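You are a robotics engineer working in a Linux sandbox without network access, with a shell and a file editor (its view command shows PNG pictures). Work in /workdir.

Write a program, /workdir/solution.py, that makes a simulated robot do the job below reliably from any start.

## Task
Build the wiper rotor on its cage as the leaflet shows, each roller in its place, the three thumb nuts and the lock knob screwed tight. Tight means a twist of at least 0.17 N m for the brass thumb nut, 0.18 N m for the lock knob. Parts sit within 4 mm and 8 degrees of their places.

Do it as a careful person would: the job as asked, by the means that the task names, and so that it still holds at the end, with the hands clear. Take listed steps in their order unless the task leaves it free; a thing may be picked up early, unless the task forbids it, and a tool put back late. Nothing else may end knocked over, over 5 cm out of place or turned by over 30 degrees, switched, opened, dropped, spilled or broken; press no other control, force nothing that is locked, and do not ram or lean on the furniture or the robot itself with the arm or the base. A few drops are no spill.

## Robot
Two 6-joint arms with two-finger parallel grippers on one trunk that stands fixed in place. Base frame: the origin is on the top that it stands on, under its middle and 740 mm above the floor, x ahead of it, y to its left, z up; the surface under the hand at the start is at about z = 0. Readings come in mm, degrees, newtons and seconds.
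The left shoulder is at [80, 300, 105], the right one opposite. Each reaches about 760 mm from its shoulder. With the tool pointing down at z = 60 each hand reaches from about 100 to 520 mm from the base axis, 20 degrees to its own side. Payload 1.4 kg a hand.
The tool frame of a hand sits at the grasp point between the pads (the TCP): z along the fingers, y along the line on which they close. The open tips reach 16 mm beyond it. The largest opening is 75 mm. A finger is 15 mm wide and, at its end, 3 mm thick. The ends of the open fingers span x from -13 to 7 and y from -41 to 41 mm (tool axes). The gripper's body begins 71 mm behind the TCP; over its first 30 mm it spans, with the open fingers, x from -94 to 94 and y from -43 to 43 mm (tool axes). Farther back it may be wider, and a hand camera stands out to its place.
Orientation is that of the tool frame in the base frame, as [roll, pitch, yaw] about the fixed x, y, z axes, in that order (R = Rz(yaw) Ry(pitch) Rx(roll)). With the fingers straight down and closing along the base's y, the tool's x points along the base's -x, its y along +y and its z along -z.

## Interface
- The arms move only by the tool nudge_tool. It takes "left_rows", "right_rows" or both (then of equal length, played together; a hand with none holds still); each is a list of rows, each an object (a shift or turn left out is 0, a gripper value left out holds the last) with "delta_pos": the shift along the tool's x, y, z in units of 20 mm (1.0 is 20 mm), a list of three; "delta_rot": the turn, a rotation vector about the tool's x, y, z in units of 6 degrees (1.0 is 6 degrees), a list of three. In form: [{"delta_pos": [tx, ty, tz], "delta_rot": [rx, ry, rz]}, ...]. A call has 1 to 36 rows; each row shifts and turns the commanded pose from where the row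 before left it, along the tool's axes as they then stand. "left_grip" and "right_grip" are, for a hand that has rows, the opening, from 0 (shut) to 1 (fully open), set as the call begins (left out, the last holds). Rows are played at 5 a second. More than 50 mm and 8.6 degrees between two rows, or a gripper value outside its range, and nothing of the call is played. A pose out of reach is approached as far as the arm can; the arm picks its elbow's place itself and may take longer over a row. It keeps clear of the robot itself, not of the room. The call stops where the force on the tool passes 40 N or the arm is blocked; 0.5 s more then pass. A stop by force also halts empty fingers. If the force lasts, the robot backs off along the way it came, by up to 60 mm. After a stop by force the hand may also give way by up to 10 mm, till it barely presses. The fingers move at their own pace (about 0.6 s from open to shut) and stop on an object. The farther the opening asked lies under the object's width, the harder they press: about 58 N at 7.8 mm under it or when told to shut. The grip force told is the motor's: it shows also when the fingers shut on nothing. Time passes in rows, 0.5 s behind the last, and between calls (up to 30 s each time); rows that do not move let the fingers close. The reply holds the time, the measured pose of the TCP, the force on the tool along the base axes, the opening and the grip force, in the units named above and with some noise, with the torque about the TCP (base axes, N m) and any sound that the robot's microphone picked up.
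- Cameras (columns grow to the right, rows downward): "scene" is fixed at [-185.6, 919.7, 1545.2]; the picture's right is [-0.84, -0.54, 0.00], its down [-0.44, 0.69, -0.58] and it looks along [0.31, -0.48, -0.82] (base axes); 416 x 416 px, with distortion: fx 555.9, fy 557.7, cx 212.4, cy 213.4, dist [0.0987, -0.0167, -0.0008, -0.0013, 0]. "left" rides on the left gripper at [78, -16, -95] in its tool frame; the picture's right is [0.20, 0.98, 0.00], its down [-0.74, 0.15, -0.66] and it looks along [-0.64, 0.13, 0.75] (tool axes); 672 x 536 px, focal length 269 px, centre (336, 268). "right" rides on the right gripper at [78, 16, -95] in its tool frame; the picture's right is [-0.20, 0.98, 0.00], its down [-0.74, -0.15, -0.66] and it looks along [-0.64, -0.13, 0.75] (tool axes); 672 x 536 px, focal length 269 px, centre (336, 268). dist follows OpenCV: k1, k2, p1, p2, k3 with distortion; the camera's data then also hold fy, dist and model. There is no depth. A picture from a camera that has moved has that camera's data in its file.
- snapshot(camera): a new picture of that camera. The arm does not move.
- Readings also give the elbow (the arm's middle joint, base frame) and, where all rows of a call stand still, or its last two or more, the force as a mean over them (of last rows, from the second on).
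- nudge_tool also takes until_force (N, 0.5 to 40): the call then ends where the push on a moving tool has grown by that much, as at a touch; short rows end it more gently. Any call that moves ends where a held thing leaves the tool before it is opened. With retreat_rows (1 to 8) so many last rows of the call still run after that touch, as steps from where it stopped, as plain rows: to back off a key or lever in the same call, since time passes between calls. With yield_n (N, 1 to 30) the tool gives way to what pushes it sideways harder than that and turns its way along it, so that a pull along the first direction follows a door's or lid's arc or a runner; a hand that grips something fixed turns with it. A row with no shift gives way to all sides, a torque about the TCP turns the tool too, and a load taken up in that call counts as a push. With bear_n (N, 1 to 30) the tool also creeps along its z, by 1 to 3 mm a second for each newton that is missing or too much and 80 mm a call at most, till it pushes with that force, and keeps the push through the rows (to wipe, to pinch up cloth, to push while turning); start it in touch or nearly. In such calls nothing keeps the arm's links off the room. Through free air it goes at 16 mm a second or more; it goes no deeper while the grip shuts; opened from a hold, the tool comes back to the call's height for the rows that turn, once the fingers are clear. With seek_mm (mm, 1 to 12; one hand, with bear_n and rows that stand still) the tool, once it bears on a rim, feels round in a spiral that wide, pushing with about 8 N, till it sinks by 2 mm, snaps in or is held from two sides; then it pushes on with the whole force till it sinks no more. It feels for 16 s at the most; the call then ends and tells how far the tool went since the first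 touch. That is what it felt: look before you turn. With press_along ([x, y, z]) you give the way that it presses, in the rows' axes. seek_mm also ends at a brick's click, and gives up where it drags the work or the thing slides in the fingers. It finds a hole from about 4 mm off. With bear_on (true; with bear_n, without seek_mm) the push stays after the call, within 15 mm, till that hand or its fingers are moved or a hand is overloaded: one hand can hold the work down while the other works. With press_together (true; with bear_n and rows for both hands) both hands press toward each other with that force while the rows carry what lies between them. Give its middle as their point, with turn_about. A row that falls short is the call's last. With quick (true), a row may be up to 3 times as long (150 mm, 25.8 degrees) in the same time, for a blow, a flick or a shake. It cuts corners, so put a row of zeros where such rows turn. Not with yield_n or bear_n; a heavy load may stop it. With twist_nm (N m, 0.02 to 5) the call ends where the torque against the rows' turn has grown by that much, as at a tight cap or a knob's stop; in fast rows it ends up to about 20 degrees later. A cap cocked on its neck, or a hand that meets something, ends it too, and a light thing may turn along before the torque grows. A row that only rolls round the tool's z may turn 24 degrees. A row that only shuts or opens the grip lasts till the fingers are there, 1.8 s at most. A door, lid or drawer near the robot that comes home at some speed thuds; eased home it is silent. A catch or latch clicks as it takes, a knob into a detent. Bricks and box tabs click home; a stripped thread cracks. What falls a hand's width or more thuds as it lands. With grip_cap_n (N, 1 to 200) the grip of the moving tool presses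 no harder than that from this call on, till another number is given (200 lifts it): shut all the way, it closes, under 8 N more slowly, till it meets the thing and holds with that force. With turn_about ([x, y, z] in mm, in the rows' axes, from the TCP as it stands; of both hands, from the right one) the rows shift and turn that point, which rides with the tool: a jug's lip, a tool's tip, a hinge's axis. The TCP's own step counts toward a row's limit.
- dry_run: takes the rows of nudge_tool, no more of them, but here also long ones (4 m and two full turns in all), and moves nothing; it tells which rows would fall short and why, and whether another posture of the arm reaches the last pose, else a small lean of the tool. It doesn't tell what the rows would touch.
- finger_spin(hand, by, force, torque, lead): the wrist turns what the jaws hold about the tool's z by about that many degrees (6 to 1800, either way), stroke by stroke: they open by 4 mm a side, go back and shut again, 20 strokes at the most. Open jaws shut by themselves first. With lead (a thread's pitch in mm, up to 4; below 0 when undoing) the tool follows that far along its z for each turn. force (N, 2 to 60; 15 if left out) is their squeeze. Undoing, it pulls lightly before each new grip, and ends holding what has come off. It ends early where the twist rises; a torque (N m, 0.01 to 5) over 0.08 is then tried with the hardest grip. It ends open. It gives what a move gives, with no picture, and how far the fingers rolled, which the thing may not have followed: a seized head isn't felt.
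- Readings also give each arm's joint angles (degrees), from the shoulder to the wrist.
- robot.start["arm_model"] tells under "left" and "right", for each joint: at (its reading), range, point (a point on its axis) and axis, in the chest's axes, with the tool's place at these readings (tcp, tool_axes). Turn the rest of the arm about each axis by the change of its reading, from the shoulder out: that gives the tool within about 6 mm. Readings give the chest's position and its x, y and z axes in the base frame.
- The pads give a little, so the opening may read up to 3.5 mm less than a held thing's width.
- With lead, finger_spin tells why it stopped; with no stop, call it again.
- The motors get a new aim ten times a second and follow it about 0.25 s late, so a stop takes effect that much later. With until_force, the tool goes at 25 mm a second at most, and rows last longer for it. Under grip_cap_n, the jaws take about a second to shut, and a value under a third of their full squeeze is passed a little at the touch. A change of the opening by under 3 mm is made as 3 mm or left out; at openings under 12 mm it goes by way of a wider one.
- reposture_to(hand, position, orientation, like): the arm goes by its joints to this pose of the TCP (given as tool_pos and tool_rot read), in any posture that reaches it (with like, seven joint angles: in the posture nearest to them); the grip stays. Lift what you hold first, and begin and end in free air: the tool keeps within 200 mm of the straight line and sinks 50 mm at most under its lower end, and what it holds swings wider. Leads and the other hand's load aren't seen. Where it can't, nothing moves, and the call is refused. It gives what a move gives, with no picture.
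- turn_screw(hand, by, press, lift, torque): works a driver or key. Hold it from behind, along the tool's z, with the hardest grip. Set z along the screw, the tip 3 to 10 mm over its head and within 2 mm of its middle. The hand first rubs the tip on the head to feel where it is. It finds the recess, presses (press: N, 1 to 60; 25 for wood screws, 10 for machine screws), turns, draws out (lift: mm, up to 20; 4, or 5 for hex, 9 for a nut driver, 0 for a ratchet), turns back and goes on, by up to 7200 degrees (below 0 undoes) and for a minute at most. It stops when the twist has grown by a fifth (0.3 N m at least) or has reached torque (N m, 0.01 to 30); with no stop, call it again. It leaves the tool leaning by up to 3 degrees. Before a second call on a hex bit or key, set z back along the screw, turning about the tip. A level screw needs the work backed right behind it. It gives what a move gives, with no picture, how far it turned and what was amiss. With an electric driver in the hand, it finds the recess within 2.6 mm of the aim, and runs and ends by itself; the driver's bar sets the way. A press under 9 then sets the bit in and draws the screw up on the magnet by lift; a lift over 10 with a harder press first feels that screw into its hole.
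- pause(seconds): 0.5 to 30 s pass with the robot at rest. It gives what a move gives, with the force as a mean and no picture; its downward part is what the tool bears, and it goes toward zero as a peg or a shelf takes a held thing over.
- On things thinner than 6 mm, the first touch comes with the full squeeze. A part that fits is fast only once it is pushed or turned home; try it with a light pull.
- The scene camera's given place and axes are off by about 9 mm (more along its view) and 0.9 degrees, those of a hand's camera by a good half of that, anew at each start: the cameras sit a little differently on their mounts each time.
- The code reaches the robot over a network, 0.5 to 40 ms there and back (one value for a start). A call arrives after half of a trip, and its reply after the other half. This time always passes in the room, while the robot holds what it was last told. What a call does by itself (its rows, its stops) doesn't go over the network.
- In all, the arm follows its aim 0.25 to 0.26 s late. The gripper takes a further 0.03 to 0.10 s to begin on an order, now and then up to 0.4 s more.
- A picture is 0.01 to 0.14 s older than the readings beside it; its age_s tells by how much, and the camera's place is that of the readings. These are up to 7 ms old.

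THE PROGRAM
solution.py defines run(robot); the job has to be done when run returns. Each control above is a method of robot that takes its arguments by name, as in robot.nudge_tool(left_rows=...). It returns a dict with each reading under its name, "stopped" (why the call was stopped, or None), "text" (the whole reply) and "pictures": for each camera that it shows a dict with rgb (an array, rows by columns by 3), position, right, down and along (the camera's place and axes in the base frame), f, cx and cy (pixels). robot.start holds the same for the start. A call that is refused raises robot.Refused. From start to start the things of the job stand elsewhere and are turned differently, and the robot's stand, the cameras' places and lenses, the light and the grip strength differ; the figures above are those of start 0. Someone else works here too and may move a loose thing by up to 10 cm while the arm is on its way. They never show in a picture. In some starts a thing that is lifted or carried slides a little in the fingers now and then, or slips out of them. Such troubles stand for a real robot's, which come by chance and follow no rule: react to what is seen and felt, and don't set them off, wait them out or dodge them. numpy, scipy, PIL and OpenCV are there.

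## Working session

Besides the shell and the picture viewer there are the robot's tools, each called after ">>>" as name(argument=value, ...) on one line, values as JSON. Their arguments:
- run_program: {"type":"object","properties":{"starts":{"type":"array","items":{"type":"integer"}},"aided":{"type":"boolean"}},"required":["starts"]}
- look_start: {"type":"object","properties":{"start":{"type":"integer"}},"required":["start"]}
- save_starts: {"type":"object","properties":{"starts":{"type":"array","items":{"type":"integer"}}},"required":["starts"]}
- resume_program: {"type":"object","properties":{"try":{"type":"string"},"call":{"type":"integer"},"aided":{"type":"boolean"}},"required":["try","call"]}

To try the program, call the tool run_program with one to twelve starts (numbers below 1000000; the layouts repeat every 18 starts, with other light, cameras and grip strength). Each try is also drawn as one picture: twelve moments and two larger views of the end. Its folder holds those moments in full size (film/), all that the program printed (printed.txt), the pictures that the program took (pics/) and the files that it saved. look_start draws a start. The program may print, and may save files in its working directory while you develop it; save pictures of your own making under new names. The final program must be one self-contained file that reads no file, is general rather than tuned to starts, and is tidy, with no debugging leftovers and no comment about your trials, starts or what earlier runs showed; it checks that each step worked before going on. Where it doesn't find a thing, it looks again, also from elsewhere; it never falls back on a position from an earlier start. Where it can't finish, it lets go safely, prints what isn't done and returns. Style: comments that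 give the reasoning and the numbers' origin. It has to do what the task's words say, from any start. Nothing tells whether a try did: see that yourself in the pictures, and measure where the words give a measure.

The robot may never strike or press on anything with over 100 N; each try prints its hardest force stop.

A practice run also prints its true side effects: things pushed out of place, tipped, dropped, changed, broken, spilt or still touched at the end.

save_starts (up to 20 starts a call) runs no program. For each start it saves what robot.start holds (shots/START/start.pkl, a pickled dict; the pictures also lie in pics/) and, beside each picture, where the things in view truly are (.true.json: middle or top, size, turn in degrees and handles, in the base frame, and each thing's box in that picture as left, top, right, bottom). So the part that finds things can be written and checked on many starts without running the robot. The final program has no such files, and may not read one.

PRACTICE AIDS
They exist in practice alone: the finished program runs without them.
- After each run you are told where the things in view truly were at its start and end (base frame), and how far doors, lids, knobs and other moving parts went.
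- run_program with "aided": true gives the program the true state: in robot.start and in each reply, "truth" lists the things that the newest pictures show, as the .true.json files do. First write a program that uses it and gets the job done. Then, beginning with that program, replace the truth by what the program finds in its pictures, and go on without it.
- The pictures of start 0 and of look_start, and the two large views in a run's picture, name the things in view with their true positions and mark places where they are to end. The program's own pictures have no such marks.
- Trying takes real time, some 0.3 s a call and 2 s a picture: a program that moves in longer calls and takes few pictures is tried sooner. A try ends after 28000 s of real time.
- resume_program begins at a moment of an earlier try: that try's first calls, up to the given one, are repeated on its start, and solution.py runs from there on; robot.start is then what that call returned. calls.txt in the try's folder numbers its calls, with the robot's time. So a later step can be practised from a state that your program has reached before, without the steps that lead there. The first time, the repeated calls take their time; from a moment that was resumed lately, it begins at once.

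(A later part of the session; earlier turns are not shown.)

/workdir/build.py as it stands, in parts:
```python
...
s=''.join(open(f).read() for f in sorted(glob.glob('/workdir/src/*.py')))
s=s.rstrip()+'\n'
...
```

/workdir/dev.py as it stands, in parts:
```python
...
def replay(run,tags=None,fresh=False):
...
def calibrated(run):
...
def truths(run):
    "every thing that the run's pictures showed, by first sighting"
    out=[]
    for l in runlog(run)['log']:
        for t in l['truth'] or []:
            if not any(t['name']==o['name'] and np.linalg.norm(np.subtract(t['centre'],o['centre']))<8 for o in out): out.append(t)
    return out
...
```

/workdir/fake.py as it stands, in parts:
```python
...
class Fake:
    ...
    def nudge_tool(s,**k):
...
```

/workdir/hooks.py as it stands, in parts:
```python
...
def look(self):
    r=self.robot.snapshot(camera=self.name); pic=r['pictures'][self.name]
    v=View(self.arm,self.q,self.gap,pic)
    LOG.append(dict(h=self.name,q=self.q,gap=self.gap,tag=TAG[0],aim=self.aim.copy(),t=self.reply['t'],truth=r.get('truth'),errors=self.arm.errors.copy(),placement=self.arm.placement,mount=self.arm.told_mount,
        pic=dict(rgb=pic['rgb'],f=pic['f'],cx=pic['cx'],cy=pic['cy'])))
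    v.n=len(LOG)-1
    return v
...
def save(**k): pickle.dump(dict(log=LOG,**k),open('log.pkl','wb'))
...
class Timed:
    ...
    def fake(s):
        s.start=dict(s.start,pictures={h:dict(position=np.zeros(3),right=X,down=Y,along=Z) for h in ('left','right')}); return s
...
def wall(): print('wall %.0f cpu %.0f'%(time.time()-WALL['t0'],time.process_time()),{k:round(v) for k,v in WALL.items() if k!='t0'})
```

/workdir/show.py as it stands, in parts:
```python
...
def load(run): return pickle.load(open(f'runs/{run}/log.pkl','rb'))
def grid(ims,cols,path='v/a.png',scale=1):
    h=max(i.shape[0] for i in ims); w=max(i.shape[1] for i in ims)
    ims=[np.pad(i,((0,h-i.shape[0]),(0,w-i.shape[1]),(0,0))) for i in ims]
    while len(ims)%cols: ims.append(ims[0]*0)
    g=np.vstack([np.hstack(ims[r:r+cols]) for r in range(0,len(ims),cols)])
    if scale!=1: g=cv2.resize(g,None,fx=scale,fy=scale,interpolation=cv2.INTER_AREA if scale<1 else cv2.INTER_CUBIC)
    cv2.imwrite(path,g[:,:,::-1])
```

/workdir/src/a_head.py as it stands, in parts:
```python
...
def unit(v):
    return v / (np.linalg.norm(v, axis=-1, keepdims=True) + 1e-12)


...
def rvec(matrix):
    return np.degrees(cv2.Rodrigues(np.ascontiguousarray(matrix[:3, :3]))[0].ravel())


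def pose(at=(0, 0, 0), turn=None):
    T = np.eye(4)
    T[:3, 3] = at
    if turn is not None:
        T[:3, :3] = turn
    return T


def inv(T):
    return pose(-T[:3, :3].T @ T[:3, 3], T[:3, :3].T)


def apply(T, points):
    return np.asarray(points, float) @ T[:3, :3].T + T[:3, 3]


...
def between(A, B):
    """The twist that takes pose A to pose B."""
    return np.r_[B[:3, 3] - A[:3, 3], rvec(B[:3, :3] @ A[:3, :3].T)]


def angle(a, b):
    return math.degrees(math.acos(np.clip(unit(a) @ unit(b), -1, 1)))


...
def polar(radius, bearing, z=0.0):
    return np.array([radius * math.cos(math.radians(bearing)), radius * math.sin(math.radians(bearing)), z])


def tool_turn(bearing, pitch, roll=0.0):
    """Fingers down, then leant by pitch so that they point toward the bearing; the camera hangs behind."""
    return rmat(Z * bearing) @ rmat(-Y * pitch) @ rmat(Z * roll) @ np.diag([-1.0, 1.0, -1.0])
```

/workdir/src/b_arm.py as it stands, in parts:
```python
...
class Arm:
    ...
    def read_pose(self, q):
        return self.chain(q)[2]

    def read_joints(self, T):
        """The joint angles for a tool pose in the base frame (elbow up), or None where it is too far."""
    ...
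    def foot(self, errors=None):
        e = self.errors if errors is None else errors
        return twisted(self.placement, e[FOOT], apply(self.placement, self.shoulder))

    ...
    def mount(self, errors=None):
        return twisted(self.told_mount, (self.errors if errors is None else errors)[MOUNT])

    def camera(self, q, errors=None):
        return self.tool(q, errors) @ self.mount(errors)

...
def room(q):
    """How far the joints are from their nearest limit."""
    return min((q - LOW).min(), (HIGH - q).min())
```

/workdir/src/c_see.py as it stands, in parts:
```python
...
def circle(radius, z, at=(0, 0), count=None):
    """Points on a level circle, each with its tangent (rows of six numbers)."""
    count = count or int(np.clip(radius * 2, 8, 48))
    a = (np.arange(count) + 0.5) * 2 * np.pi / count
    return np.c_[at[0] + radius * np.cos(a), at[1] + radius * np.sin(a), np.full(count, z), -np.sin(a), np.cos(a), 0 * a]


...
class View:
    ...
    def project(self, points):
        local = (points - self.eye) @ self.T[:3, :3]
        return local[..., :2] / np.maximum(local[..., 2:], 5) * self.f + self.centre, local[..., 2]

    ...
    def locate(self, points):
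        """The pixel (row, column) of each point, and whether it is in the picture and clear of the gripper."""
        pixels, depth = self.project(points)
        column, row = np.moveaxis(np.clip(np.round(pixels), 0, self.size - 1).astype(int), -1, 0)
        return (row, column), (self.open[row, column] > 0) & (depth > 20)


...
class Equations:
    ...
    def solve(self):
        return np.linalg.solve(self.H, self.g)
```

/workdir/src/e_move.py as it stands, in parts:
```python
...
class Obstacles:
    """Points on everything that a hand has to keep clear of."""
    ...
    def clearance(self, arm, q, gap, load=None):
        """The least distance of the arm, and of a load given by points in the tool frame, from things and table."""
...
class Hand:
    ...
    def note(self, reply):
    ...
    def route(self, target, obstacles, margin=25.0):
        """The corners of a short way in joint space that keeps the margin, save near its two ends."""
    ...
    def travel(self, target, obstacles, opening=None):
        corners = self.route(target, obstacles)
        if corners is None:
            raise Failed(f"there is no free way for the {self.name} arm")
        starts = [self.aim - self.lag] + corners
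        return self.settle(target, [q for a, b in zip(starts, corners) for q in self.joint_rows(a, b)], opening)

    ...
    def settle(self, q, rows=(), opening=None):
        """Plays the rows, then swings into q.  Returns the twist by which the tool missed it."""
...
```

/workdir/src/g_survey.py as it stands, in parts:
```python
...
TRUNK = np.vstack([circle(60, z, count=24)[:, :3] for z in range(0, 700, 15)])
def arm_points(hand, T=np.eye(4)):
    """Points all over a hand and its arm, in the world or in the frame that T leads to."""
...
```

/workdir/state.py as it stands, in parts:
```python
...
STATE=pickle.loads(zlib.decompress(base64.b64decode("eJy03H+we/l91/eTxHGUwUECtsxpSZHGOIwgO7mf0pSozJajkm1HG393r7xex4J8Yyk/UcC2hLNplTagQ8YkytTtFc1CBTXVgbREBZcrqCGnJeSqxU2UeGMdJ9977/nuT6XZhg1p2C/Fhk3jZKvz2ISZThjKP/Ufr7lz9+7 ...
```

```bash
cd /workdir && cat src/f_calib.py src/g_survey.py; cat dev.py hooks.py exp.py fake.py build.py
```

```text
# ---------------------------------------------------------------- calibration

# What a calibrated arm still misses in a single picture (mm and degrees).
SLACK = np.array([0.4, 0.4, 0.4, 0.08, 0.08, 0.08])


def blobs(mask, least):
    count, _, stats, middles = cv2.connectedComponentsWithStats(mask.astype(np.uint8))
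    return [middles[i] for i in range(1, count) if stats[i, cv2.CC_STAT_AREA] >= least]


def find_dots(view):
    """The pixels of the red and the yellow dot and the jig's pose that they give, or None.

    Brown rollers, brass nuts and the leaflet's drawings have like colours, so a pair counts only at about
    the right distance and with the grey plate round both dots.
    """
    reds = blobs((view.red > 0.6) & (abs(view.blue) < 0.3), 8)
    yellows = blobs((view.blue < -0.55) & (view.red > 0.05) & (view.red < 0.45) & (view.light > 0.05), 8)
    grey = (abs(view.red) < 0.17) & (abs(view.blue) < 0.2)
    span = DOTS["red"] - DOTS["yellow"]
    around = np.vstack([circle(14, 10, DOTS[name])[:, :3] for name in ("red", "yellow")]
                       + [polygon([(0, -72), (55, -72), (55, 72), (0, 72)], 10, 10)[:, :3]])
    best, found = 0.7, None
    for pair in ([red, yellow] for red in reds for yellow in yellows):
        a, b = view.on_level(pair, 10)
        scale = np.linalg.norm(a - b) / np.linalg.norm(span)
        if not 0.8 < scale < 1.25:
            continue
        turn = rmat(Z * (heading(a - b) - heading(span)))
        T = pose((a + b) / 2 - turn @ (DOTS["red"] + DOTS["yellow"]) / 2 * [scale, scale, 1], turn)
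        pixel, _ = view.locate(apply(T, around * [scale, scale, 1]))
        score = grey[pixel].mean()
        if score > best:
            best, found = score, (np.array(pair), T)
    return found


def error_rows(function, errors):
    """The twist of a pose for a unit change of each of the arm's errors."""
    here = function(errors)
    return np.array([between(here, function(errors + step)) for step in 0.01 * np.eye(len(errors))]).T / 0.01


def calibrate_on_dots(arm, sightings):
    """The first, rough fit of the arm's errors: to the middles of two dots in each picture."""
    dots = np.array([DOTS["red"], DOTS["yellow"]])
    index = np.arange(len(arm.errors))
    for noise in (20, 10, 5, 3, 2, 1.5, 1.5):
        equations = Equations(len(index))
        equations.expect(index, ERROR_MEAN - arm.errors, ERROR_SPREAD)
        for view, pixels in sightings:
            def seen(errors):
                view.T = arm.camera(view.q, errors)
                return view.project(dots)[0].ravel()
            rows = np.array([seen(arm.errors + step) - seen(arm.errors) for step in 0.01 * np.eye(len(index))]).T / 0.01
            missed = pixels.ravel() - seen(arm.errors)
            equations.add(index, rows, missed, 1 / (noise ** 2 + missed ** 2))
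        arm.errors = arm.errors + equations.solve()


def fingers_in(view):
    """The two fingers as things, where the calibration puts them."""
    return [Thing("finger", finger_shape(sign), view.tool @ pose(Y * sign * view.gap / 2)) for sign in (1, -1)]


def calibrate_on_edges(arm, views, finger_views, jig, parts, reaches):
    """Fits the arm's errors to the edges of the jig, of the fingers and of parts that stand on the table.

    Each picture's slack and each part's place on the table are fitted along with them.
    """
    own = np.arange(len(arm.errors))
    slack_index = len(own) + np.arange(6 * len(views)).reshape(-1, 6)
    part_index = len(own) + slack_index.size + np.arange(2 * len(parts)).reshape(-1, 2)
    chains = [error_rows(lambda e: arm.camera(view.q, e), arm.errors) for view in views]
    for reach in reaches:
        equations = Equations(len(own) + slack_index.size + part_index.size)
        equations.expect(own, ERROR_MEAN - arm.errors, ERROR_SPREAD)
        for index in part_index:
            equations.expect(index, np.zeros(2), [3, 3])
        for view, chain, index in zip(views, chains, slack_index):
            view.update(view.slack)
            equations.expect(index, -view.slack, SLACK)
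            for thing, place in [(jig, [])] + list(zip(parts, part_index)):
                match = Match(view, thing, reach, [jig] + parts)
                rows = match.rows(view.eye)
                equations.add(np.r_[own, index, place].astype(int), np.c_[-rows @ chain, -rows, rows[:, :len(place)]],
                              match.offset, match.weights())
        for view in finger_views:
            view.update(view.slack)
            to_world = np.kron(np.eye(2), view.tool[:3, :3])
            for finger in fingers_in(view):
                match = Match(view, finger, 2 * reach, masked=False)
                equations.add(own[MOUNT], -match.rows(view.eye) @ to_world, match.offset, match.weights())
        step = equations.solve()
        arm.errors = arm.errors + step[own]
        for view, index in zip(views, slack_index):
            view.slack = view.slack + step[index]
        for part, index in zip(parts, part_index):
            part.T = shifted(part.T, np.r_[step[index], 0])
    for view in views:
        view.update(view.slack)


# ---------------------------------------------------------------- the first look round

# The camera looks straight down from about 420 mm; the first joint then sweeps it over the table.
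SURVEY_POSTURE = np.array([0.0, -3, 82, 86, 50, 90])
SURVEY_SWINGS = np.arange(-125, 44, 28)
PARKED = np.array([-60.0, -5, 80, 85, 90, 0])


def raise_hand(hand):
    """Straight up from the start, where the fingers may hang between the rods; the tool leans as reach demands."""
    T = hand.goal
    hand.line(pose([T[0, 3], T[1, 3], 240], tool_turn(0, 22)))


def first_obstacles(hand, other):
    """Before the table is known, all of it counts as high as the rods, and its far side as a wall (the leaflet)."""
    x, y = np.mgrid[-200:700:12, -900:900:12].reshape(2, -1)
    lid = np.c_[x, y, np.full(x.size, ROD_TOP)][np.hypot(x - 60, abs(y) - 300) > 190]
    y, z = np.mgrid[-900:900:12, 180:400:12].reshape(2, -1)
    wall = np.c_[np.full(y.size, 600), y, z]
    others = [TRUNK, arm_points(other, inv(other.arm.foot()))]
    return Obstacles([apply(hand.arm.foot(), points) for points in [lid, wall] + others])


TRUNK = np.vstack([circle(60, z, count=24)[:, :3] for z in range(0, 700, 15)])


def arm_points(hand, T=np.eye(4)):
    """Points all over a hand and its arm, in the world or in the frame that T leads to."""
    middles, radii = limb_balls(hand.arm, hand.q)
    skin = unit(box((-1, 0, 1), (-1, 0, 1), (-1, 0, 1)))
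    corners = np.vstack(gripper_outline(hand.gap) + [apply(hand.arm.told_mount, CAMERA_BOX)])
    gripper = ((corners[:, None] + corners[None, ::3]) / 2).reshape(-1, 3)
    return apply(T, np.vstack([(middles[:, None] + radii[:, None, None] * skin).reshape(-1, 3), apply(hand.tool, gripper)]))


def go_and_look(hand, q, obstacles, opening=None):
    hand.travel(q, obstacles, opening)
    return hand.look()


def jig_postures(hand, obstacles, count):
    """Postures from which the jig shows above the fingers, as unlike each other as can be, in a short round."""
    chance = np.random.default_rng(1)
    middle, found = apply(inv(hand.arm.foot()), Z * 10), []
    for q in chance.uniform([-30, -25, 40, 25, 45, -105], [66, 50, 130, 85, 135, 105], (30000, 6)):
        jig = apply(inv(hand.arm.read_pose(q) @ hand.arm.told_mount), middle)
        if (150 < jig[2] and np.linalg.norm(jig) < 400 and abs(jig[0]) < 0.7 * jig[2] and -0.65 < jig[1] / jig[2] < -0.2
                and obstacles.clearance(hand.arm, q, 75) > 35):
            found.append(q)
        if len(found) == 80:
            break
    chosen = [hand.q]
    for _ in range(min(count, len(found))):
        chosen.append(max(found, key=lambda q: min(span(q, c) for c in chosen)))
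    postures = [chosen.pop(0)]
    while chosen:
        postures.append(chosen.pop(int(np.argmin([span(postures[-1], q) for q in chosen]))))
    return postures[1:]


def place_arm(arm, views):
    """Puts the arm roughly into the jig's frame, by the dots in the views."""
    sightings = [(view, dots) for view in views for dots in [find_dots(view)] if dots]
    if not sightings:
        raise Failed("the jig's coloured dots are not to be seen")
    places = np.array([T[:2, 3] for _, (_, T) in sightings])
    apart = np.linalg.norm(places[:, None] - places, axis=2)
    best = np.minimum(apart, 80).sum(axis=1).argmin()
    T = sightings[best][1][1]
    arm.placement = inv(pose([T[0, 3], T[1, 3], 0], T[:3, :3])) @ arm.placement
    calibrate_on_dots(arm, [(view, pixels) for (view, (pixels, _)), far in zip(sightings, apart[best]) if far < 80])
    for view in views:
        view.update()


def look_round(hand, other):
    """Surveys the table with shut fingers, which hide least, then calibrates the arm on close views of the jig."""
    views, obstacles = [], first_obstacles(hand, other)
    for swings in (SURVEY_SWINGS, SURVEY_SWINGS[:1:-1] - 14):
        views += [go_and_look(hand, SURVEY_POSTURE + [swing, 0, 0, 0, 0, 0], obstacles, 0) for swing in swings]
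        if any(map(find_dots, views)):
            break
    place_arm(hand.arm, views)
    obstacles = first_obstacles(hand, other)
    close = [go_and_look(hand, q, obstacles, 75) for q in jig_postures(hand, obstacles, 8) if hand.route(q, obstacles)]
    views += close
    hand.travel(PARKED, obstacles)
    place_arm(hand.arm, views)
    calibrate_on_edges(hand.arm, views, [], PLATE, [], (6, 5, 4, 3))
    calibrate_on_edges(hand.arm, views, close, JIG, [], (4, 3, 3, 2, 2))
    return views


class Relief:
    """How high things may stand on a patch of the table: wherever a picture shows the mat, its line of sight is empty."""

    CELL = 3.0
    LEVELS = np.array([4, 11, 18, 27, 37, 50, 65, 85, 110, 140, 175, 210, 250, 290])

    def __init__(self, views, low, high):
        self.x, self.y = np.mgrid[low[0]:high[0]:self.CELL, low[1]:high[1]:self.CELL]
        seen, empty = np.zeros((2, len(self.LEVELS)) + self.x.shape, np.uint8)
        for view in views:
            mat = (abs(view.red + 0.35) < 0.13) & (abs(view.blue + 0.16) < 0.12) & (view.light > -0.9) & (view.light < 0.5)
            marks = view.open * (1 + cv2.erode(mat.astype(np.uint8), np.ones((2, 2), np.uint8)))
            for level, z in enumerate(self.LEVELS):
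                here = self.from_above(view, marks, z)
                seen[level] += here > 0
                empty[level] += here == 2
        # Shiny parts mirror the mat now and then, so of many pictures a few may disagree.
        self.layers = np.cumprod(empty <= seen // 8, axis=0).sum(axis=0)
        self.height = np.r_[0, self.LEVELS[1:], 330][self.layers]
        self.seen = seen[0]

    def from_above(self, view, image, z):
        lens = np.array([[view.f, 0, view.centre[0]], [0, view.f, view.centre[1]], [0, 0, 1]])
        back = inv(view.T)
        H = lens @ np.c_[back[:3, 1] * self.CELL, back[:3, 0] * self.CELL, apply(back, [self.x[0, 0], self.y[0, 0], z])]
        depth = H[2, 0] * np.arange(self.x.shape[1]) + H[2, 1] * np.arange(self.x.shape[0])[:, None] + H[2, 2]
        return cv2.warpPerspective(image, H, self.x.shape[::-1], flags=cv2.INTER_NEAREST | cv2.WARP_INVERSE_MAP) * (depth > 30)

    def near(self, at, radius):
        return np.hypot(self.x - at[0], self.y - at[1]) < radius

    def within(self, T, x, y):
        """The cells in a rectangle of the frame T."""
        local = apply(inv(T), np.dstack([self.x, self.y, 0 * self.x]))
        return (local[..., 0] > x[0]) & (local[..., 0] < x[1]) & (local[..., 1] > y[0]) & (local[..., 1] < y[1])

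    def points(self, height):
        """Points on the tops and the walls of a map of heights."""
        height = ndimage.maximum_filter(height, 2)[::2, ::2]
        x, y, lowest = self.x[::2, ::2], self.y[::2, ::2], ndimage.minimum_filter(height, 3)
        points = [np.c_[x[height > 0], y[height > 0], height[height > 0]]]
        for z in range(3, 330, 7):
            wall = (lowest < z) & (z < height)
            points.append(np.c_[x[wall], y[wall], np.full(wall.sum(), z)])
        return np.vstack(points)


# loads the program's sources into the caller's namespace, with helpers for offline work
import glob,pickle,sys,os,time
for _f in sorted(glob.glob('/workdir/src/*.py')): exec(compile(open(_f).read(),_f,'exec'))
from show import load,grid
from scipy.spatial.transform import Rotation as Rot
np.set_printoptions(precision=2,suppress=True,linewidth=220)
def read_T(r,h): return pose(r[h+'_tool_pos'],Rot.from_euler('xyz',r[h+'_tool_rot'],degrees=True).as_matrix())
def cam_T(pic): return pose(pic['position'],np.array([pic['right'],pic['down'],pic['along']]).T)
def old_views(run,h,tags):
    L=[l for l in load(run) if l['cam']==h]
    A=Arm(1 if h=='left' else -1,inv(read_T(L[0]['r'],h))@cam_T(L[0]['pic']))
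    return A,{t:[View(A,A.read_joints(read_T(l['r'],h)),l['r'][h+'_finger_gap'],l['pic']) for l in L if l['tag']==t] for t in tags}
def paint(view,things,k=2,masked=True,gamma=.8,mask=False):
    im=cv2.resize((255*(view.rgb/255)**gamma).astype(np.uint8),None,fx=k,fy=k,interpolation=cv2.INTER_CUBIC)
    if mask:
        cs=cv2.findContours(cv2.resize(view.open,None,fx=k,fy=k),cv2.RETR_LIST,cv2.CHAIN_APPROX_NONE)[0]; cv2.drawContours(im,cs,-1,(0,255,255),1)
    for t in things:
        for p in Match(view,t,2,things,masked).pixels: cv2.circle(im,tuple(np.round((p+.5)*k-.5).astype(int).tolist()),1,(255,0,255),-1)
    return im
def runlog(run): return pickle.load(open(f'/workdir/runs/{run}/log.pkl','rb'))
def replay(run,tags=None,fresh=False):
    "views of a run, per hand, with arms as last logged (or uncalibrated)"
    L=runlog(run)['log']; arms={}; V={'left':[],'right':[]}
    for l in L:
        A=arms[l['h']]=Arm(1 if l['h']=='left' else -1,l['mount'])
        if not fresh: A.errors,A.placement=l['errors'].copy(),l['placement']
    for n,l in enumerate(L):
        if tags is None or l['tag'] in tags:
            v=View(arms[l['h']],l['q'],l['gap'],l['pic']); v.n=n; v.tag=l['tag']; v.truth=l['truth']; V[l['h']].append(v)
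    return arms,V
def calibrated(run):
    f=f'/workdir/v/cal_{run}.pkl'; A,V=replay(run,('round',),fresh=True)
    if os.path.exists(f):
        for h,(e,p,sl) in pickle.load(open(f,'rb')).items():
            A[h].errors,A[h].placement=e,p
            for v,s in zip(V[h],sl): v.update(s)
        return A,V
    for h in V:
        place_arm(A[h],V[h]); calibrate_on_edges(A[h],V[h],[],PLATE,[],(6,5,4,3)); calibrate_on_edges(A[h],V[h],[v for v in V[h] if v.gap>70],JIG,[],(4,3,3,2,2))
    pickle.dump({h:(A[h].errors,A[h].placement,[v.slack for v in V[h]]) for h in V},open(f,'wb'))
    return A,V
def truths(run):
    "every thing that the run's pictures showed, by first sighting"
    out=[]
    for l in runlog(run)['log']:
        for t in l['truth'] or []:
            if not any(t['name']==o['name'] and np.linalg.norm(np.subtract(t['centre'],o['centre']))<8 for o in out): out.append(t)
    return out
def embed(obj,path='/workdir/state.py'):
    import base64,zlib
    open(path,'w').write('import base64,zlib,pickle\nSTATE=pickle.loads(zlib.decompress(base64.b64decode("%s")))\n'%base64.b64encode(zlib.compress(pickle.dumps(obj))).decode())
# ---- development only
import pickle
np.set_printoptions(precision=2,suppress=True,linewidth=220)
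LOG=[]; TAG=['']; TRUTH={}
_look=Hand.look
def look(self):
    r=self.robot.snapshot(camera=self.name); pic=r['pictures'][self.name]
    v=View(self.arm,self.q,self.gap,pic)
    LOG.append(dict(h=self.name,q=self.q,gap=self.gap,tag=TAG[0],aim=self.aim.copy(),t=self.reply['t'],truth=r.get('truth'),errors=self.arm.errors.copy(),placement=self.arm.placement,mount=self.arm.told_mount,
        pic=dict(rgb=pic['rgb'],f=pic['f'],cx=pic['cx'],cy=pic['cy'])))
    v.n=len(LOG)-1
    return v
Hand.look=look
def save(**k): pickle.dump(dict(log=LOG,**k),open('log.pkl','wb'))
import time,os
WALL={}
class Timed:
    def __init__(s,r): s.r=r; s.start=r.start; s.Refused=r.Refused; WALL['t0']=time.time(); s.n=0
    def fake(s):
        s.start=dict(s.start,pictures={h:dict(position=np.zeros(3),right=X,down=Y,along=Z) for h in ('left','right')}); return s
    def __getattr__(s,n):
        f=getattr(s.r,n)
        def g(**k):
            t=time.time(); o=f(**k); s.n+=1; WALL[n]=WALL.get(n,0)+time.time()-t; return o
        return g
def wall(): print('wall %.0f cpu %.0f'%(time.time()-WALL['t0'],time.process_time()),{k:round(v) for k,v in WALL.items() if k!='t0'})
def run(robot):
    robot=Timed(robot).fake()
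    L,R=Hand(robot,'left'),Hand(robot,'right')
    for h in (L,R): h.arm.errors,h.arm.placement,h.arm.told_mount=STATE['arms'][h.name]
    try:
        h=R; ob=Obstacles([STATE['P'].astype(float),apply(R.arm.foot(),TRUNK),arm_points(L)]); rng=np.random.default_rng(0)
        for name,at,D in (('spider',(312,-516,35),135),('ring',(394,-294,15),150),('disc',(163,-189,7),105),('nut',(188,-98,7),100),('knob',(219,-341,8),100),('coupling',(492,-68,10),100)):
            TAG[0]=name; c=np.array(at,float)-[375,-70,0]; found=[]
            for i in range(6000):
                T=pose((0,0,0),tool_turn(rng.uniform(-180,180),rng.uniform(-25,45),rng.uniform(-40,40)))
                T[:3,3]=c-apply(T@h.arm.mount(),unit(np.array([rng.uniform(-.3,.3),rng.uniform(-.7,-.3),1]))*D*rng.uniform(1,1.25))
                q=h.arm.solve(T)
                if q is not None and ob.clearance(h.arm,q,75)>22: found.append((q,unit(h.arm.camera(q)[:3,3]-c)))
                if len(found)>40: break
            if not found: print('none',name); continue
            ch=[max(found,key=lambda f:f[1][2])]
            for i in range(3): ch.append(max(found,key=lambda f:min(angle(f[1],g[1]) for g in ch)))
            for q,d in ch:
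                if h.route(q,ob): print(name,d,h.travel(q,ob,75)); h.look()
        q=np.array([-20,8,68,76,95,10.]); h.travel(q,ob)
        def rep(name,rows,n):
            E=[]
            for i in range(n): h.note(robot.nudge_tool(right_rows=rows)); E.append(between(h.arm.read_pose(q),h.arm.read_pose(h.q)))
            print(name); print(np.array(E).T[:,::max(1,n//5)])
        a=lambda p,w=(0,0,0):{'delta_pos':list(p),'delta_rot':list(w)}
        rep('exact',[a((.3,.3,.3)),{},a((-.3,-.3,-.3)),{},{}],10)
        rep('rounded',[a((.304,.304,.304)),{},a((-.152,-.152,-.152)),a((-.152,-.152,-.152)),{}]*1+[a((.1549,.1549,.1549)),a((.1549,.1549,.1549)),a((-.3098,-.3098,-.3098)),{}],10)
        rep('turn',[a((0,0,0),(.3,.2,.1)),{},a((0,0,0),(-.3,-.2,-.1)),{},{}],10)
        for i in range(8): print(h.settle(q))
    finally: save(); wall()
# a kinematic stand-in for the robot that checks the rows' limits; pictures are replayed or blank
class Fake:
    def __init__(s,start):
        s.start=start; s.T={h:read_T(start,h) for h in ('left','right')}; s.gap={'left':75.,'right':75.}; s.t=0; s.n=0
    def reply(s):
        r=dict(stopped=None,text='',t=s.t)
        for h,T in s.T.items():
            r.update({h+'_tool_pos':T[:3,3].copy(),h+'_tool_rot':Rot.from_matrix(T[:3,:3]).as_euler('xyz',degrees=True),h+'_finger_gap':s.gap[h],h+'_contact_force':[0,0,0],h+'_ft_torque':[0,0,0]})
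        return r
    def nudge_tool(s,**k):
        s.n+=1
        for h in s.T:
            rows=k.get(h+'_rows',[]); assert len(rows)<=36
            for r in rows:
                p,w=np.array(r['delta_pos'])*20,np.array(r['delta_rot'])*6; assert np.linalg.norm(p)<=50 and np.linalg.norm(w)<=8.6,(p,w)
                s.T[h]=s.T[h]@pose(p,rmat(w)); s.t+=.2
            if h+'_grip' in k: s.gap[h]=75*k[h+'_grip']
        s.t+=.5
        return s.reply()
    def snapshot(s,camera): return s.start
import glob,sys
s=''.join(open(f).read() for f in sorted(glob.glob('/workdir/src/*.py')))
s=s.rstrip()+'\n'
for f in sys.argv[1:]: s+='\n\n'+open(f).read()
compile(s,'solution.py','exec'); open('/workdir/solution.py','w').write(s); print(len(s.split('\n')),'lines')
```

```bash
cd /workdir && ls runs/010_start0 runs/010_start0/pics runs/010_start0/film shots/0; cat runs/010_start0/printed.txt | tail -20; cat runs/010_start0/calls.txt | cut -c1-200 | tail -12; python3 -c "
import json,glob
for f in sorted(glob.glob('shots/0/**/*scene*.true.json',recursive=True)):
    d=json.load(open(f)); print(json.dumps(d)[:3500])
"
```

```text
runs/010_start0:
calls.txt
film
film.png
log.pkl
pics
printed.txt
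solution.py

runs/010_start0/film:
00_0s.png
01_6s.png
02_12s.png
03_21s.png
04_26s.png
05_37s.png
06_37s.png
07_42s.png
08_49s.png
09_55s.png
10_64s.png
11_68s.png

runs/010_start0/pics:
008_right.json
008_right.png
011_right.json
011_right.png
014_right.json
014_right.png
016_right.json
016_right.png
019_right.json
019_right.png
022_right.json
022_right.png
025_right.json
025_right.png
028_right.json
028_right.png
031_right.json
031_right.png

shots/0:
pics
start.pkl
ring [-0.08 -0.05  1.  ] [ 0.89 -0.46  0.94 -0.   -0.23 -0.06]
ring [-0.78 -0.39  0.49] [-0.38  0.2  -0.29  0.09  0.24 -0.1 ]
ring [-0.01  0.6   0.8 ] [-0.84  0.33 -0.88 -0.18  0.05  0.24]
ring [-0.42 -0.37  0.83] [ 0.04  0.03  0.96 -0.07 -0.02 -0.29]
disc [0.07 0.26 0.96] [-0.07  0.12 -0.88  0.28 -0.24  0.2 ]
wall 72 cpu 7 {'nudge_tool': 51, 'snapshot': 15}
Traceback (most recent call last):
  File "solution.py", line 1009, in run
    if h.route(q,ob): print(name,d,h.travel(q,ob,75)); h.look()
                                   ~~~~~~~~^^^^^^^^^
  File "solution.py", line 688, in travel
    return self.settle(target, [q for a, b in zip(starts, corners) for q in self.joint_rows(a, b)], opening)
           ~~~~~~~~~~~^^^^^^^^^^^^^^^^^^^^^^^^^^^^^^^^^^^^^^^^^^^^^^^^^^^^^^^^^^^^^^^^^^^^^^^^^^^^^^^^^^^^^^
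  File "solution.py", line 708, in settle
    raise Failed(f"the {self.name} arm was stopped: {why}")
<run_path>.Failed: the right arm was stopped: right hand out of reach, approached as far as the arm can: row 19 (row 19: the arm would meet the robot's body; short by 5.0 mm and 8.0 degrees)
12 29.8 s snapshot
13 36.8 s nudge_tool
14 36.8 s snapshot
15 42.3 s nudge_tool
16 42.3 s snapshot
17 48.5 s nudge_tool
18 48.5 s snapshot
19 55.5 s nudge_tool
20 55.5 s snapshot
21 63.6 s nudge_tool
22 63.6 s snapshot
23 68.3 s nudge_tool
{"time_s": 0.0, "things": [{"name": "long roller", "centre": [256.0, 218.0, 21.0], "size": [20.0, 20.0, 42.0], "yaw": 140.0, "tilt": 0, "foot_top_z": [0.0, 42.0], "box": [219, 274, 225, 286]}, {"name": "short roller", "centre": [345.0, 316.0, 11.0], "size": [20.0, 20.0, 22.0], "yaw": 153.0, "tilt": 0, "foot_top_z": [0.0, 22.0], "box": [177, 287, 184, 296]}, {"name": "medium roller", "centre": [330.0, 409.0, 16.0], "size": [20.0, 20.0, 32.0], "yaw": 103.0, "tilt": 0, "foot_top_z": [0.0, 32.0], "box": [163, 312, 170, 323]}, {"name": "short roller", "centre": [213.0, -44.0, 11.0], "size": [20.0, 20.0, 22.0], "yaw": 20.0, "tilt": 0, "foot_top_z": [0.0, 22.0], "box": [272, 224, 279, 233]}, {"name": "long roller", "centre": [301.0, 263.0, 21.0], "size": [20.0, 20.0, 42.0], "yaw": -12.0, "tilt": 0, "foot_top_z": [0.0, 42.0], "box": [199, 278, 205, 290]}, {"name": "medium roller", "centre": [132.0, 189.0, 16.0], "size": [20.0, 20.0, 32.0], "yaw": 154.0, "tilt": 0, "foot_top_z": [0.0, 32.0], "box": [259, 287, 265, 297]}, {"name": "guide ring", "centre": [394.0, -294.0, 15.0], "size": [100.0, 100.0, 8.0], "yaw": -66.0, "tilt": 12, "foot_top_z": [-4.0, 33.0], "box": [251, 146, 279, 168]}, {"name": "medium roller", "centre": [231.0, 34.0, 16.0], "size": [20.0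, 20.0, 32.0], "yaw": 15.0, "tilt": 0, "foot_top_z": [0.0, 32.0], "box": [255, 237, 263, 248]}, {"name": "short roller", "centre": [461.0, 159.0, 11.0], "size": [20.0, 20.0, 22.0], "yaw": 16.0, "tilt": 0, "foot_top_z": [0.0, 22.0], "box": [176, 234, 182, 242]}, {"name": "medium roller", "centre": [264.0, -26.0, 16.0], "size": [20.0, 20.0, 32.0], "yaw": -12.0, "tilt": 0, "foot_top_z": [0.0, 32.0], "box": [256, 219, 263, 230]}, {"name": "short roller", "centre": [461.0, 39.0, 11.0], "size": [20.0, 20.0, 22.0], "yaw": 15.0, "tilt": 0, "foot_top_z": [0.0, 22.0], "box": [195, 209, 202, 216]}, {"name": "long roller", "centre": [400.0, 37.0, 21.0], "size": [20.0, 20.0, 42.0], "yaw": -132.0, "tilt": 0, "foot_top_z": [0.0, 42.0], "box": [212, 213, 217, 219]}, {"name": "drive spider", "centre": [312.0, -516.0, 37.0], "size": [89.0, 79.0, 73.0], "yaw": 174.0, "tilt": 0, "foot_top_z": [0.0, 73.0], "box": [298, 123, 320, 141]}, {"name": "spreader disc", "centre": [163.0, -189.0, 7.0], "size": [56.0, 56.0, 13.0], "yaw": -171.0, "tilt": 0, "foot_top_z": [0.0, 13.0], "box": [300, 200, 317, 213]}, {"name": "hex coupling", "centre": [492.0, -68.0, 10.0], "size": [24.0, 28.0, 20.0], "yaw": 35.0, "tilt": 0, "foot_top_z": [0.0, 20.0], "box": [204, 183, 212, 193]}, {"name": "brass thumb nut", "centre": [578.0, -365.0, 7.0], "size": [22.0, 22.0, 14.0], "yaw": 165.0, "tilt": 0, "foot_top_z": [0.0, 14.0], "box": [229, 123, 235, 129]}]}
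```

View /workdir/runs/010_start0/pics/008_right.png

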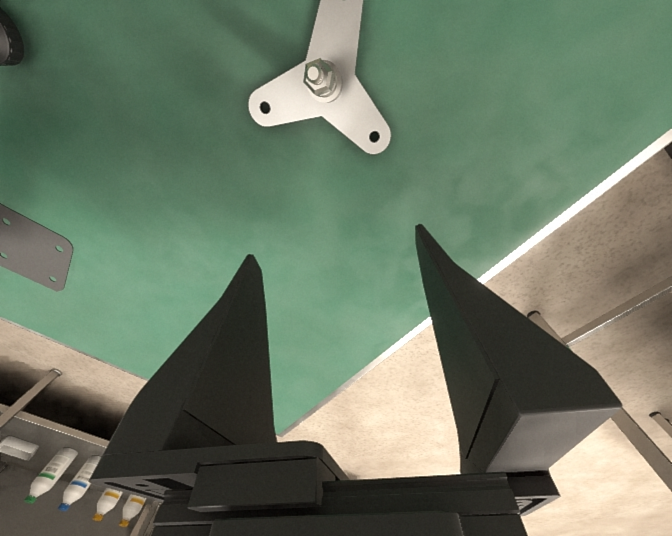

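```bash
cd /workdir && export OMP_NUM_THREADS=1 && cat show.py && cat > t1.py <<'E'
exec(open('dev.py').read())
A,V=replay('010_start0')
V=V['right']
tr={t['name']:t for t in truths('010_start0')}
ims=[]
for v in V:
    name={'spider':'drive spider','ring':'guide ring','disc':'spreader disc'}[v.tag]
    c=np.array(tr[name]['centre'])-[375,-70,0]
    p,d=v.project(c); r=int(v.f*(62 if v.tag!='disc' else 40)/d)
    im=cv2.getRectSubPix(v.rgb,(2*r,2*r),tuple(p.tolist()))
    ims.append(cv2.resize((255*(im/255)**.8).astype(np.uint8),(480,480),interpolation=cv2.INTER_CUBIC))
cv2.imwrite('v/a.png',np.vstack([np.hstack(ims[i:i+3]) for i in (0,3,6)])[...,::-1])
E
python3 t1.py
```

```text
import sys,pickle,cv2,numpy as np
def load(run): return pickle.load(open(f'runs/{run}/log.pkl','rb'))
def grid(ims,cols,path='v/a.png',scale=1):
    h=max(i.shape[0] for i in ims); w=max(i.shape[1] for i in ims)
    ims=[np.pad(i,((0,h-i.shape[0]),(0,w-i.shape[1]),(0,0))) for i in ims]
    while len(ims)%cols: ims.append(ims[0]*0)
    g=np.vstack([np.hstack(ims[r:r+cols]) for r in range(0,len(ims),cols)])
    if scale!=1: g=cv2.resize(g,None,fx=scale,fy=scale,interpolation=cv2.INTER_AREA if scale<1 else cv2.INTER_CUBIC)
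    cv2.imwrite(path,g[:,:,::-1])
```

View /workdir/v/a.png

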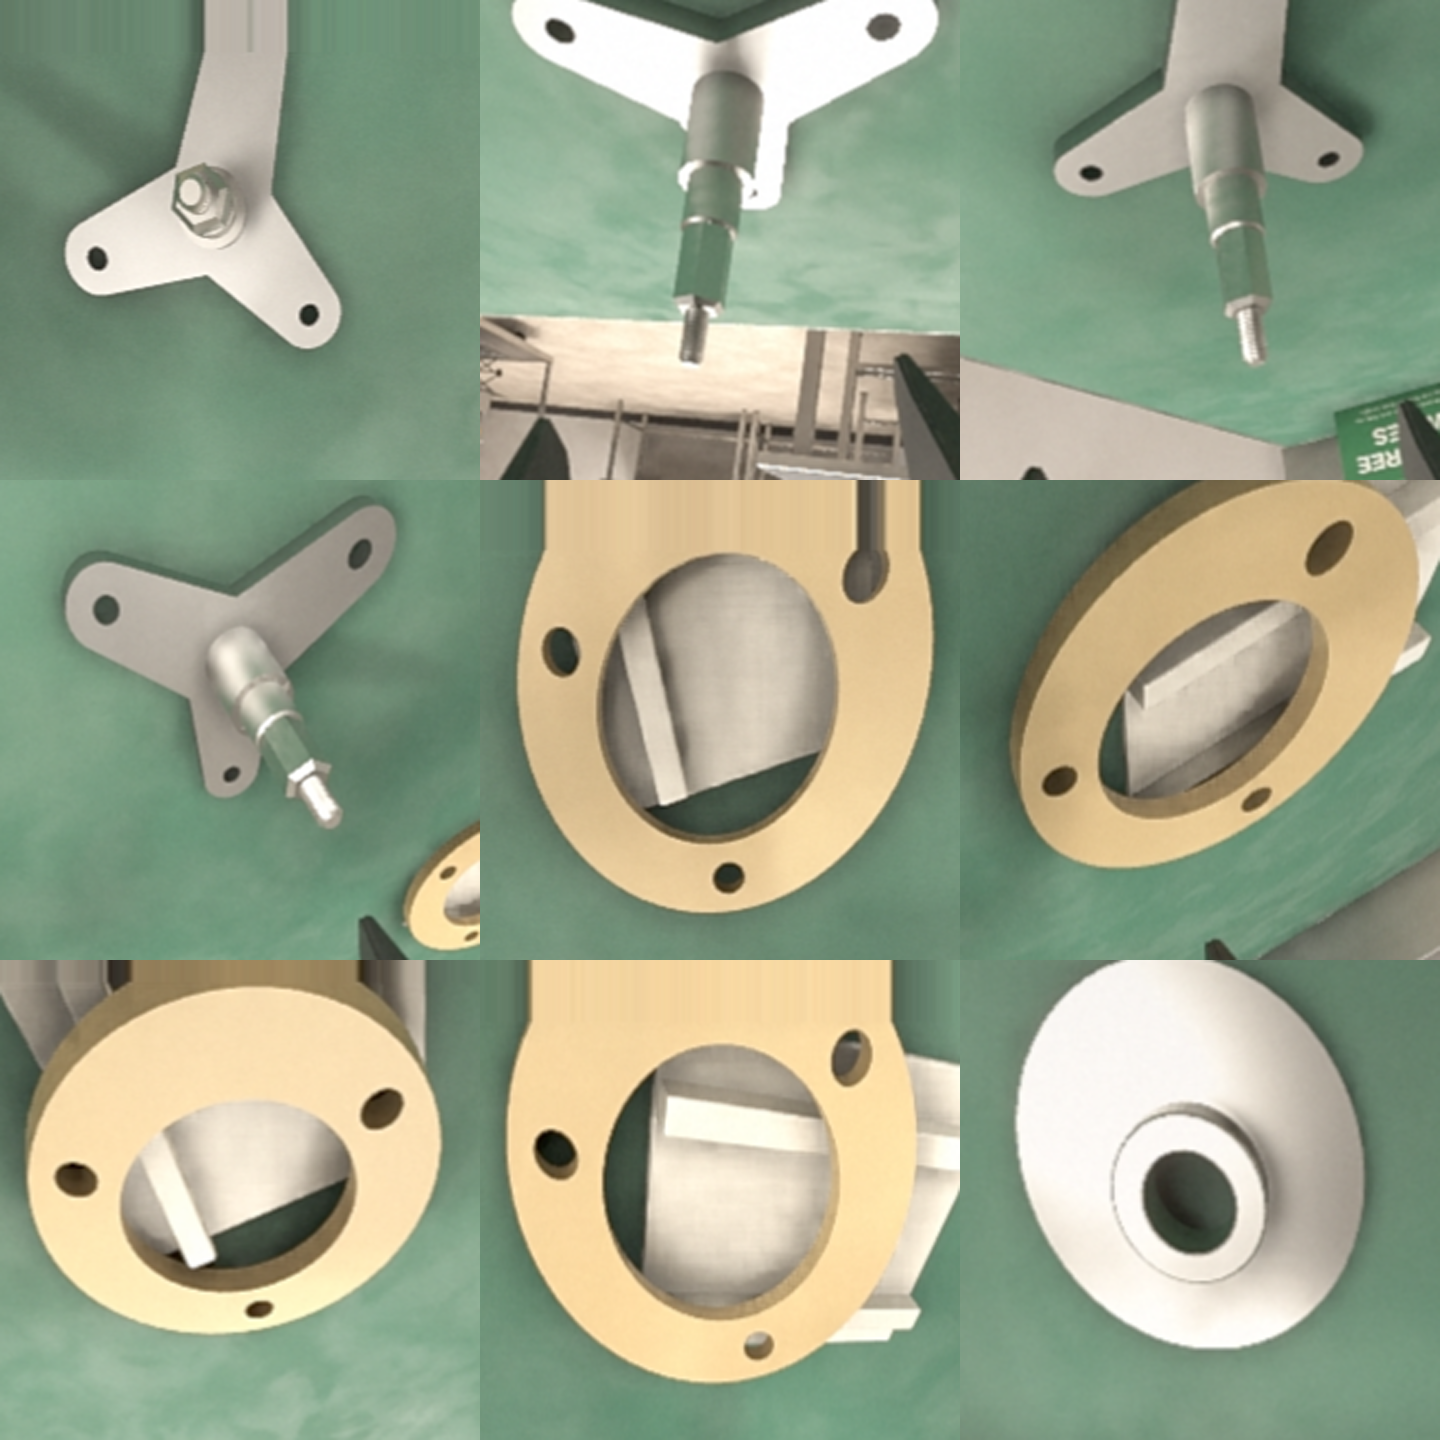

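```bash
cd /workdir && export OMP_NUM_THREADS=1 && cat > t1.py <<'E'
exec(open('dev.py').read())
ims=[]
for run in ['007_start0','007_start15','007_start17','008_start2','008_start3','008_start4','008_start5','008_start6']:
    A,V=calibrated(run)
    tr=truths(run); 
    print(run,sorted(set(t['name'] for t in tr)))
    ring=[t for t in tr if t['name']=='guide ring'][0]
    print(ring)
    h='left' if ring['centre'][1]>0 else 'right'
    c=apply(A[h].foot(),ring['centre'])
    best=[]
    for hh in V:
      for v in V[hh]:
        ok=v.locate(c+circle(90,0)[:,:3])[1].mean()
        best.append((ok*1000-np.linalg.norm(v.eye-c)-300*(1-unit(v.eye-c)[2]),v))
    v=max(best,key=lambda b:b[0])[1]
    p,d=v.project(c); r=int(v.f*130/d)
    im=cv2.getRectSubPix(v.rgb,(2*r,2*r),tuple(p.tolist()))
    ims.append(cv2.resize((255*(im/255)**.8).astype(np.uint8),(360,360),interpolation=cv2.INTER_CUBIC))
grid(ims,4)
E
python3 t1.py
```

```text
007_start0 ['brass thumb nut', 'drive spider', 'guide ring', 'hex coupling', 'long roller', 'medium roller', 'short roller', 'spreader disc']
{'name': 'guide ring', 'centre': [394.0, -294.0, 15.0], 'size': [100.0, 100.0, 8.0], 'yaw': -66.0, 'tilt': 12, 'foot_top_z': [-4.0, 33.0]}
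007_start15 ['brass thumb nut', 'drive spider', 'guide ring', 'hex coupling', 'long roller', 'medium roller', 'short roller', 'spreader disc']
{'name': 'guide ring', 'centre': [469.0, 54.0, 11.0], 'size': [100.0, 100.0, 8.0], 'yaw': -72.0, 'tilt': 8, 'foot_top_z': [-2.0, 24.0]}
007_start17 ['brass thumb nut', 'drive spider', 'guide ring', 'hex coupling', 'long roller', 'medium roller', 'short roller', 'spreader disc']
{'name': 'guide ring', 'centre': [535.0, -373.0, 4.0], 'size': [100.0, 100.0, 8.0], 'yaw': -77.0, 'tilt': 0, 'foot_top_z': [0.0, 8.0]}
008_start2 ['brass thumb nut', 'drive spider', 'guide ring', 'hex coupling', 'lock knob', 'long roller', 'medium roller', 'short roller', 'spreader disc']
{'name': 'guide ring', 'centre': [338.0, -382.0, 11.0], 'size': [100.0, 100.0, 8.0], 'yaw': -61.0, 'tilt': 8, 'foot_top_z': [-2.0, 24.0]}
008_start3 ['brass thumb nut', 'drive spider', 'guide ring', 'hex coupling', 'long roller', 'medium roller', 'short roller', 'spreader disc']
{'name': 'guide ring', 'centre': [426.0, -135.0, 14.0], 'size': [100.0, 100.0, 8.0], 'yaw': -69.0, 'tilt': 11, 'foot_top_z': [-3.0, 30.0]}
008_start4 ['brass thumb nut', 'drive spider', 'guide ring', 'hex coupling', 'long roller', 'medium roller', 'short roller', 'spreader disc']
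{'name': 'guide ring', 'centre': [383.0, -235.0, 13.0], 'size': [100.0, 100.0, 8.0], 'yaw': -70.0, 'tilt': 11, 'foot_top_z': [-3.0, 29.0]}
008_start5 ['brass thumb nut', 'drive spider', 'guide ring', 'hex coupling', 'long roller', 'medium roller', 'short roller', 'spreader disc']
{'name': 'guide ring', 'centre': [392.0, -40.0, 16.0], 'size': [100.0, 100.0, 8.0], 'yaw': -70.0, 'tilt': 0, 'foot_top_z': [12.0, 20.0]}
008_start6 ['brass thumb nut', 'drive spider', 'guide ring', 'hex coupling', 'long roller', 'medium roller', 'short roller', 'spreader disc']
{'name': 'guide ring', 'centre': [338.0, -253.0, 11.0], 'size': [100.0, 100.0, 8.0], 'yaw': -65.0, 'tilt': 8, 'foot_top_z': [-2.0, 24.0]}
```

View /workdir/v/a.png

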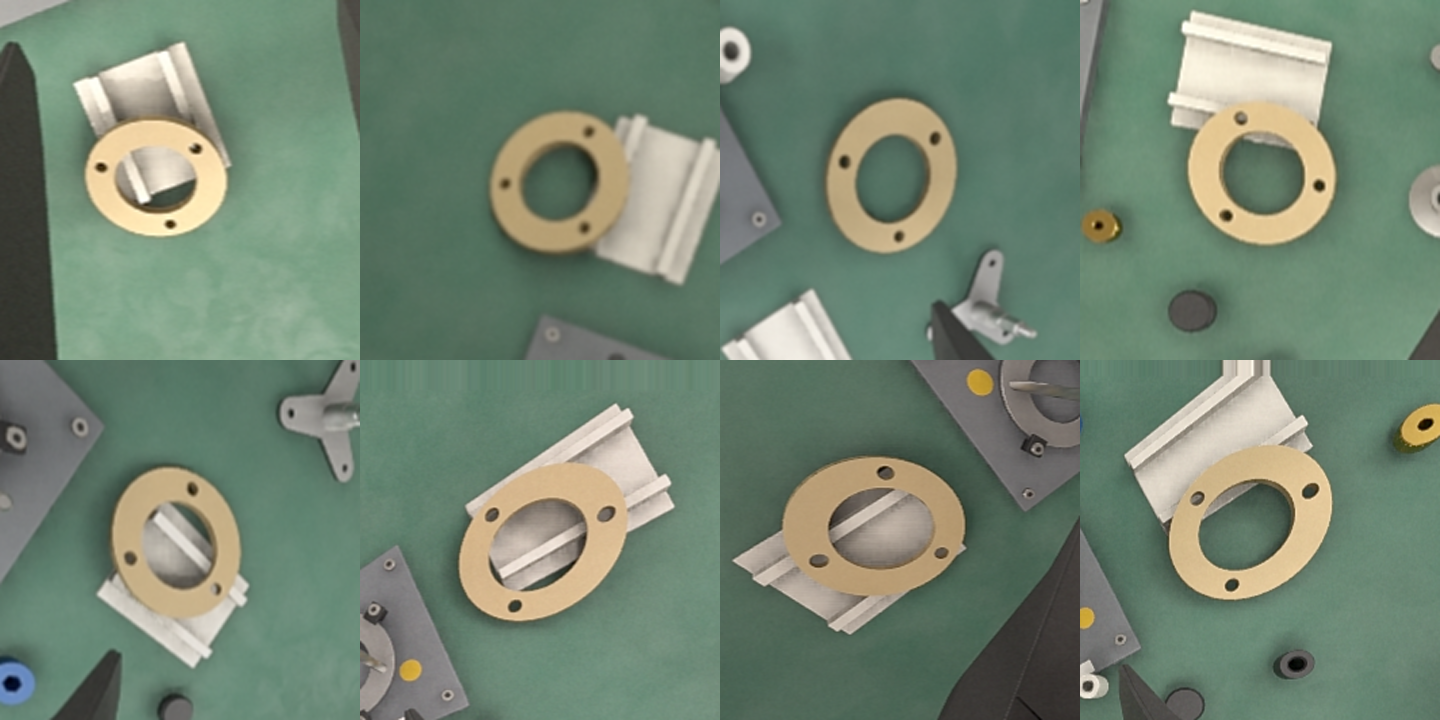

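```bash
cd /workdir && cat > exp.py <<'E'
def dry(h,goals):
    poses=[h.arm.read_pose(q) for q in [h.aim]+list(goals)]
    steps=[inv(a)@b for a,b in zip(poses,poses[1:])]
    rows=[{"delta_pos": (s[:3, 3] / 20).tolist(), "delta_rot": (rvec(s) / 6).tolist()} for s in steps]
    try: return h.robot.dry_run(**{h.name+'_rows':rows})['text']
    except h.robot.Refused as e: return 'refused '+str(e)
def run(robot):
    robot=Timed(robot).fake()
    L,R=Hand(robot,'left'),Hand(robot,'right')
    for h in (L,R): h.arm.errors,h.arm.placement,h.arm.told_mount=STATE['arms'][h.name]
    D_=[]
    try:
        h=R; ob=Obstacles([STATE['P'].astype(float),apply(R.arm.foot(),TRUNK),arm_points(L)]); rng=np.random.default_rng(0)
        t0=time.time()
        while len(D_)<220 and time.time()-t0<300:
            if len(D_)%3: at=h.arm.shoulder*[1,1,0]+polar(rng.uniform(60,230),rng.uniform(-100,100),rng.uniform(8,60))
            else: at=polar(rng.uniform(40,220),rng.uniform(-90,40),rng.uniform(8,200))
            q=h.arm.read_joints(pose(at,tool_turn(rng.uniform(-180,180),rng.uniform(-40,40),rng.uniform(-90,90))))
            if q is None or room(q)<1 or q[2]<32: continue
            mid=np.r_[q[0],h.aim[1:4],q[4:]]
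            goals=list(np.linspace(h.aim,mid,9)[1:])+list(np.linspace(mid,q,29)[1:])
            txt=dry(h,goals); D_.append((np.array(goals),txt))
            if len(D_)<5: print(txt)
        print('dry',len(D_),time.time()-t0)
        def ok(q):
            c=h.route(q,ob)
            if not c: return False
            goals=[g for a,b in zip([h.aim]+c,c) for g in np.linspace(a,b,36//len(c)+1)[1:]]
            return 'short' not in dry(h,goals)
        for name,at,D in (('disc',(163,-189,7),110),('nut',(188,-98,7),100),('knob',(219,-341,8),100),('coupling',(492,-68,10),100)):
            TAG[0]=name; c=np.array(at,float)-[375,-70,0]; found=[]
            for i in range(8000):
                T=pose((0,0,0),tool_turn(rng.uniform(-180,180),rng.uniform(-25,45),rng.uniform(-40,40)))
                T[:3,3]=c-apply(T@h.arm.mount(),unit(np.array([rng.uniform(-.3,.3),rng.uniform(-.6,-.1),1]))*D*rng.uniform(1,1.25))
                q=h.arm.solve(T)
                if q is not None and ob.clearance(h.arm,q,75)>20: found.append((q,unit(h.arm.camera(q)[:3,3]-c)))
                if len(found)>50: break
            ch=[]
            while found and len(ch)<3:
                i=max(range(len(found)),key=lambda i:min([angle(found[i][1],g) for g in ch]) if ch else found[i][1][2])
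                q,d=found.pop(i)
                if ok(q): print(name,d,h.travel(q,ob,75)); h.look(); ch.append(d)
        q=np.array([-20,8,68,76,95,10.]); h.travel(q,ob)
        def rep(name,rows,n):
            E=[]
            for i in range(n): h.note(robot.nudge_tool(right_rows=rows)); E.append(between(h.arm.read_pose(q),h.arm.read_pose(h.q)))
            print(name); print(np.array(E).T[:,::max(1,n//5)])
        a=lambda p,w=(0,0,0):{'delta_pos':list(p),'delta_rot':list(w)}
        rep('exact',[a((.3,.3,.3)),{},a((-.3,-.3,-.3)),{},{}],10)
        rep('rounded',[a((.304,.304,.304)),{},a((-.152,-.152,-.152)),a((-.152,-.152,-.152)),{}]*1+[a((.1549,.1549,.1549)),a((.1549,.1549,.1549)),a((-.3098,-.3098,-.3098)),{}],10)
        rep('turn',[a((0,0,0),(.3,.2,.1)),{},a((0,0,0),(-.3,-.2,-.1)),{},{}],10)
        for i in range(8): print(h.settle(q))
    finally: save(dry=D_); wall()
E
python3 build.py hooks.py state.py exp.py
```

```text
1044 lines
```

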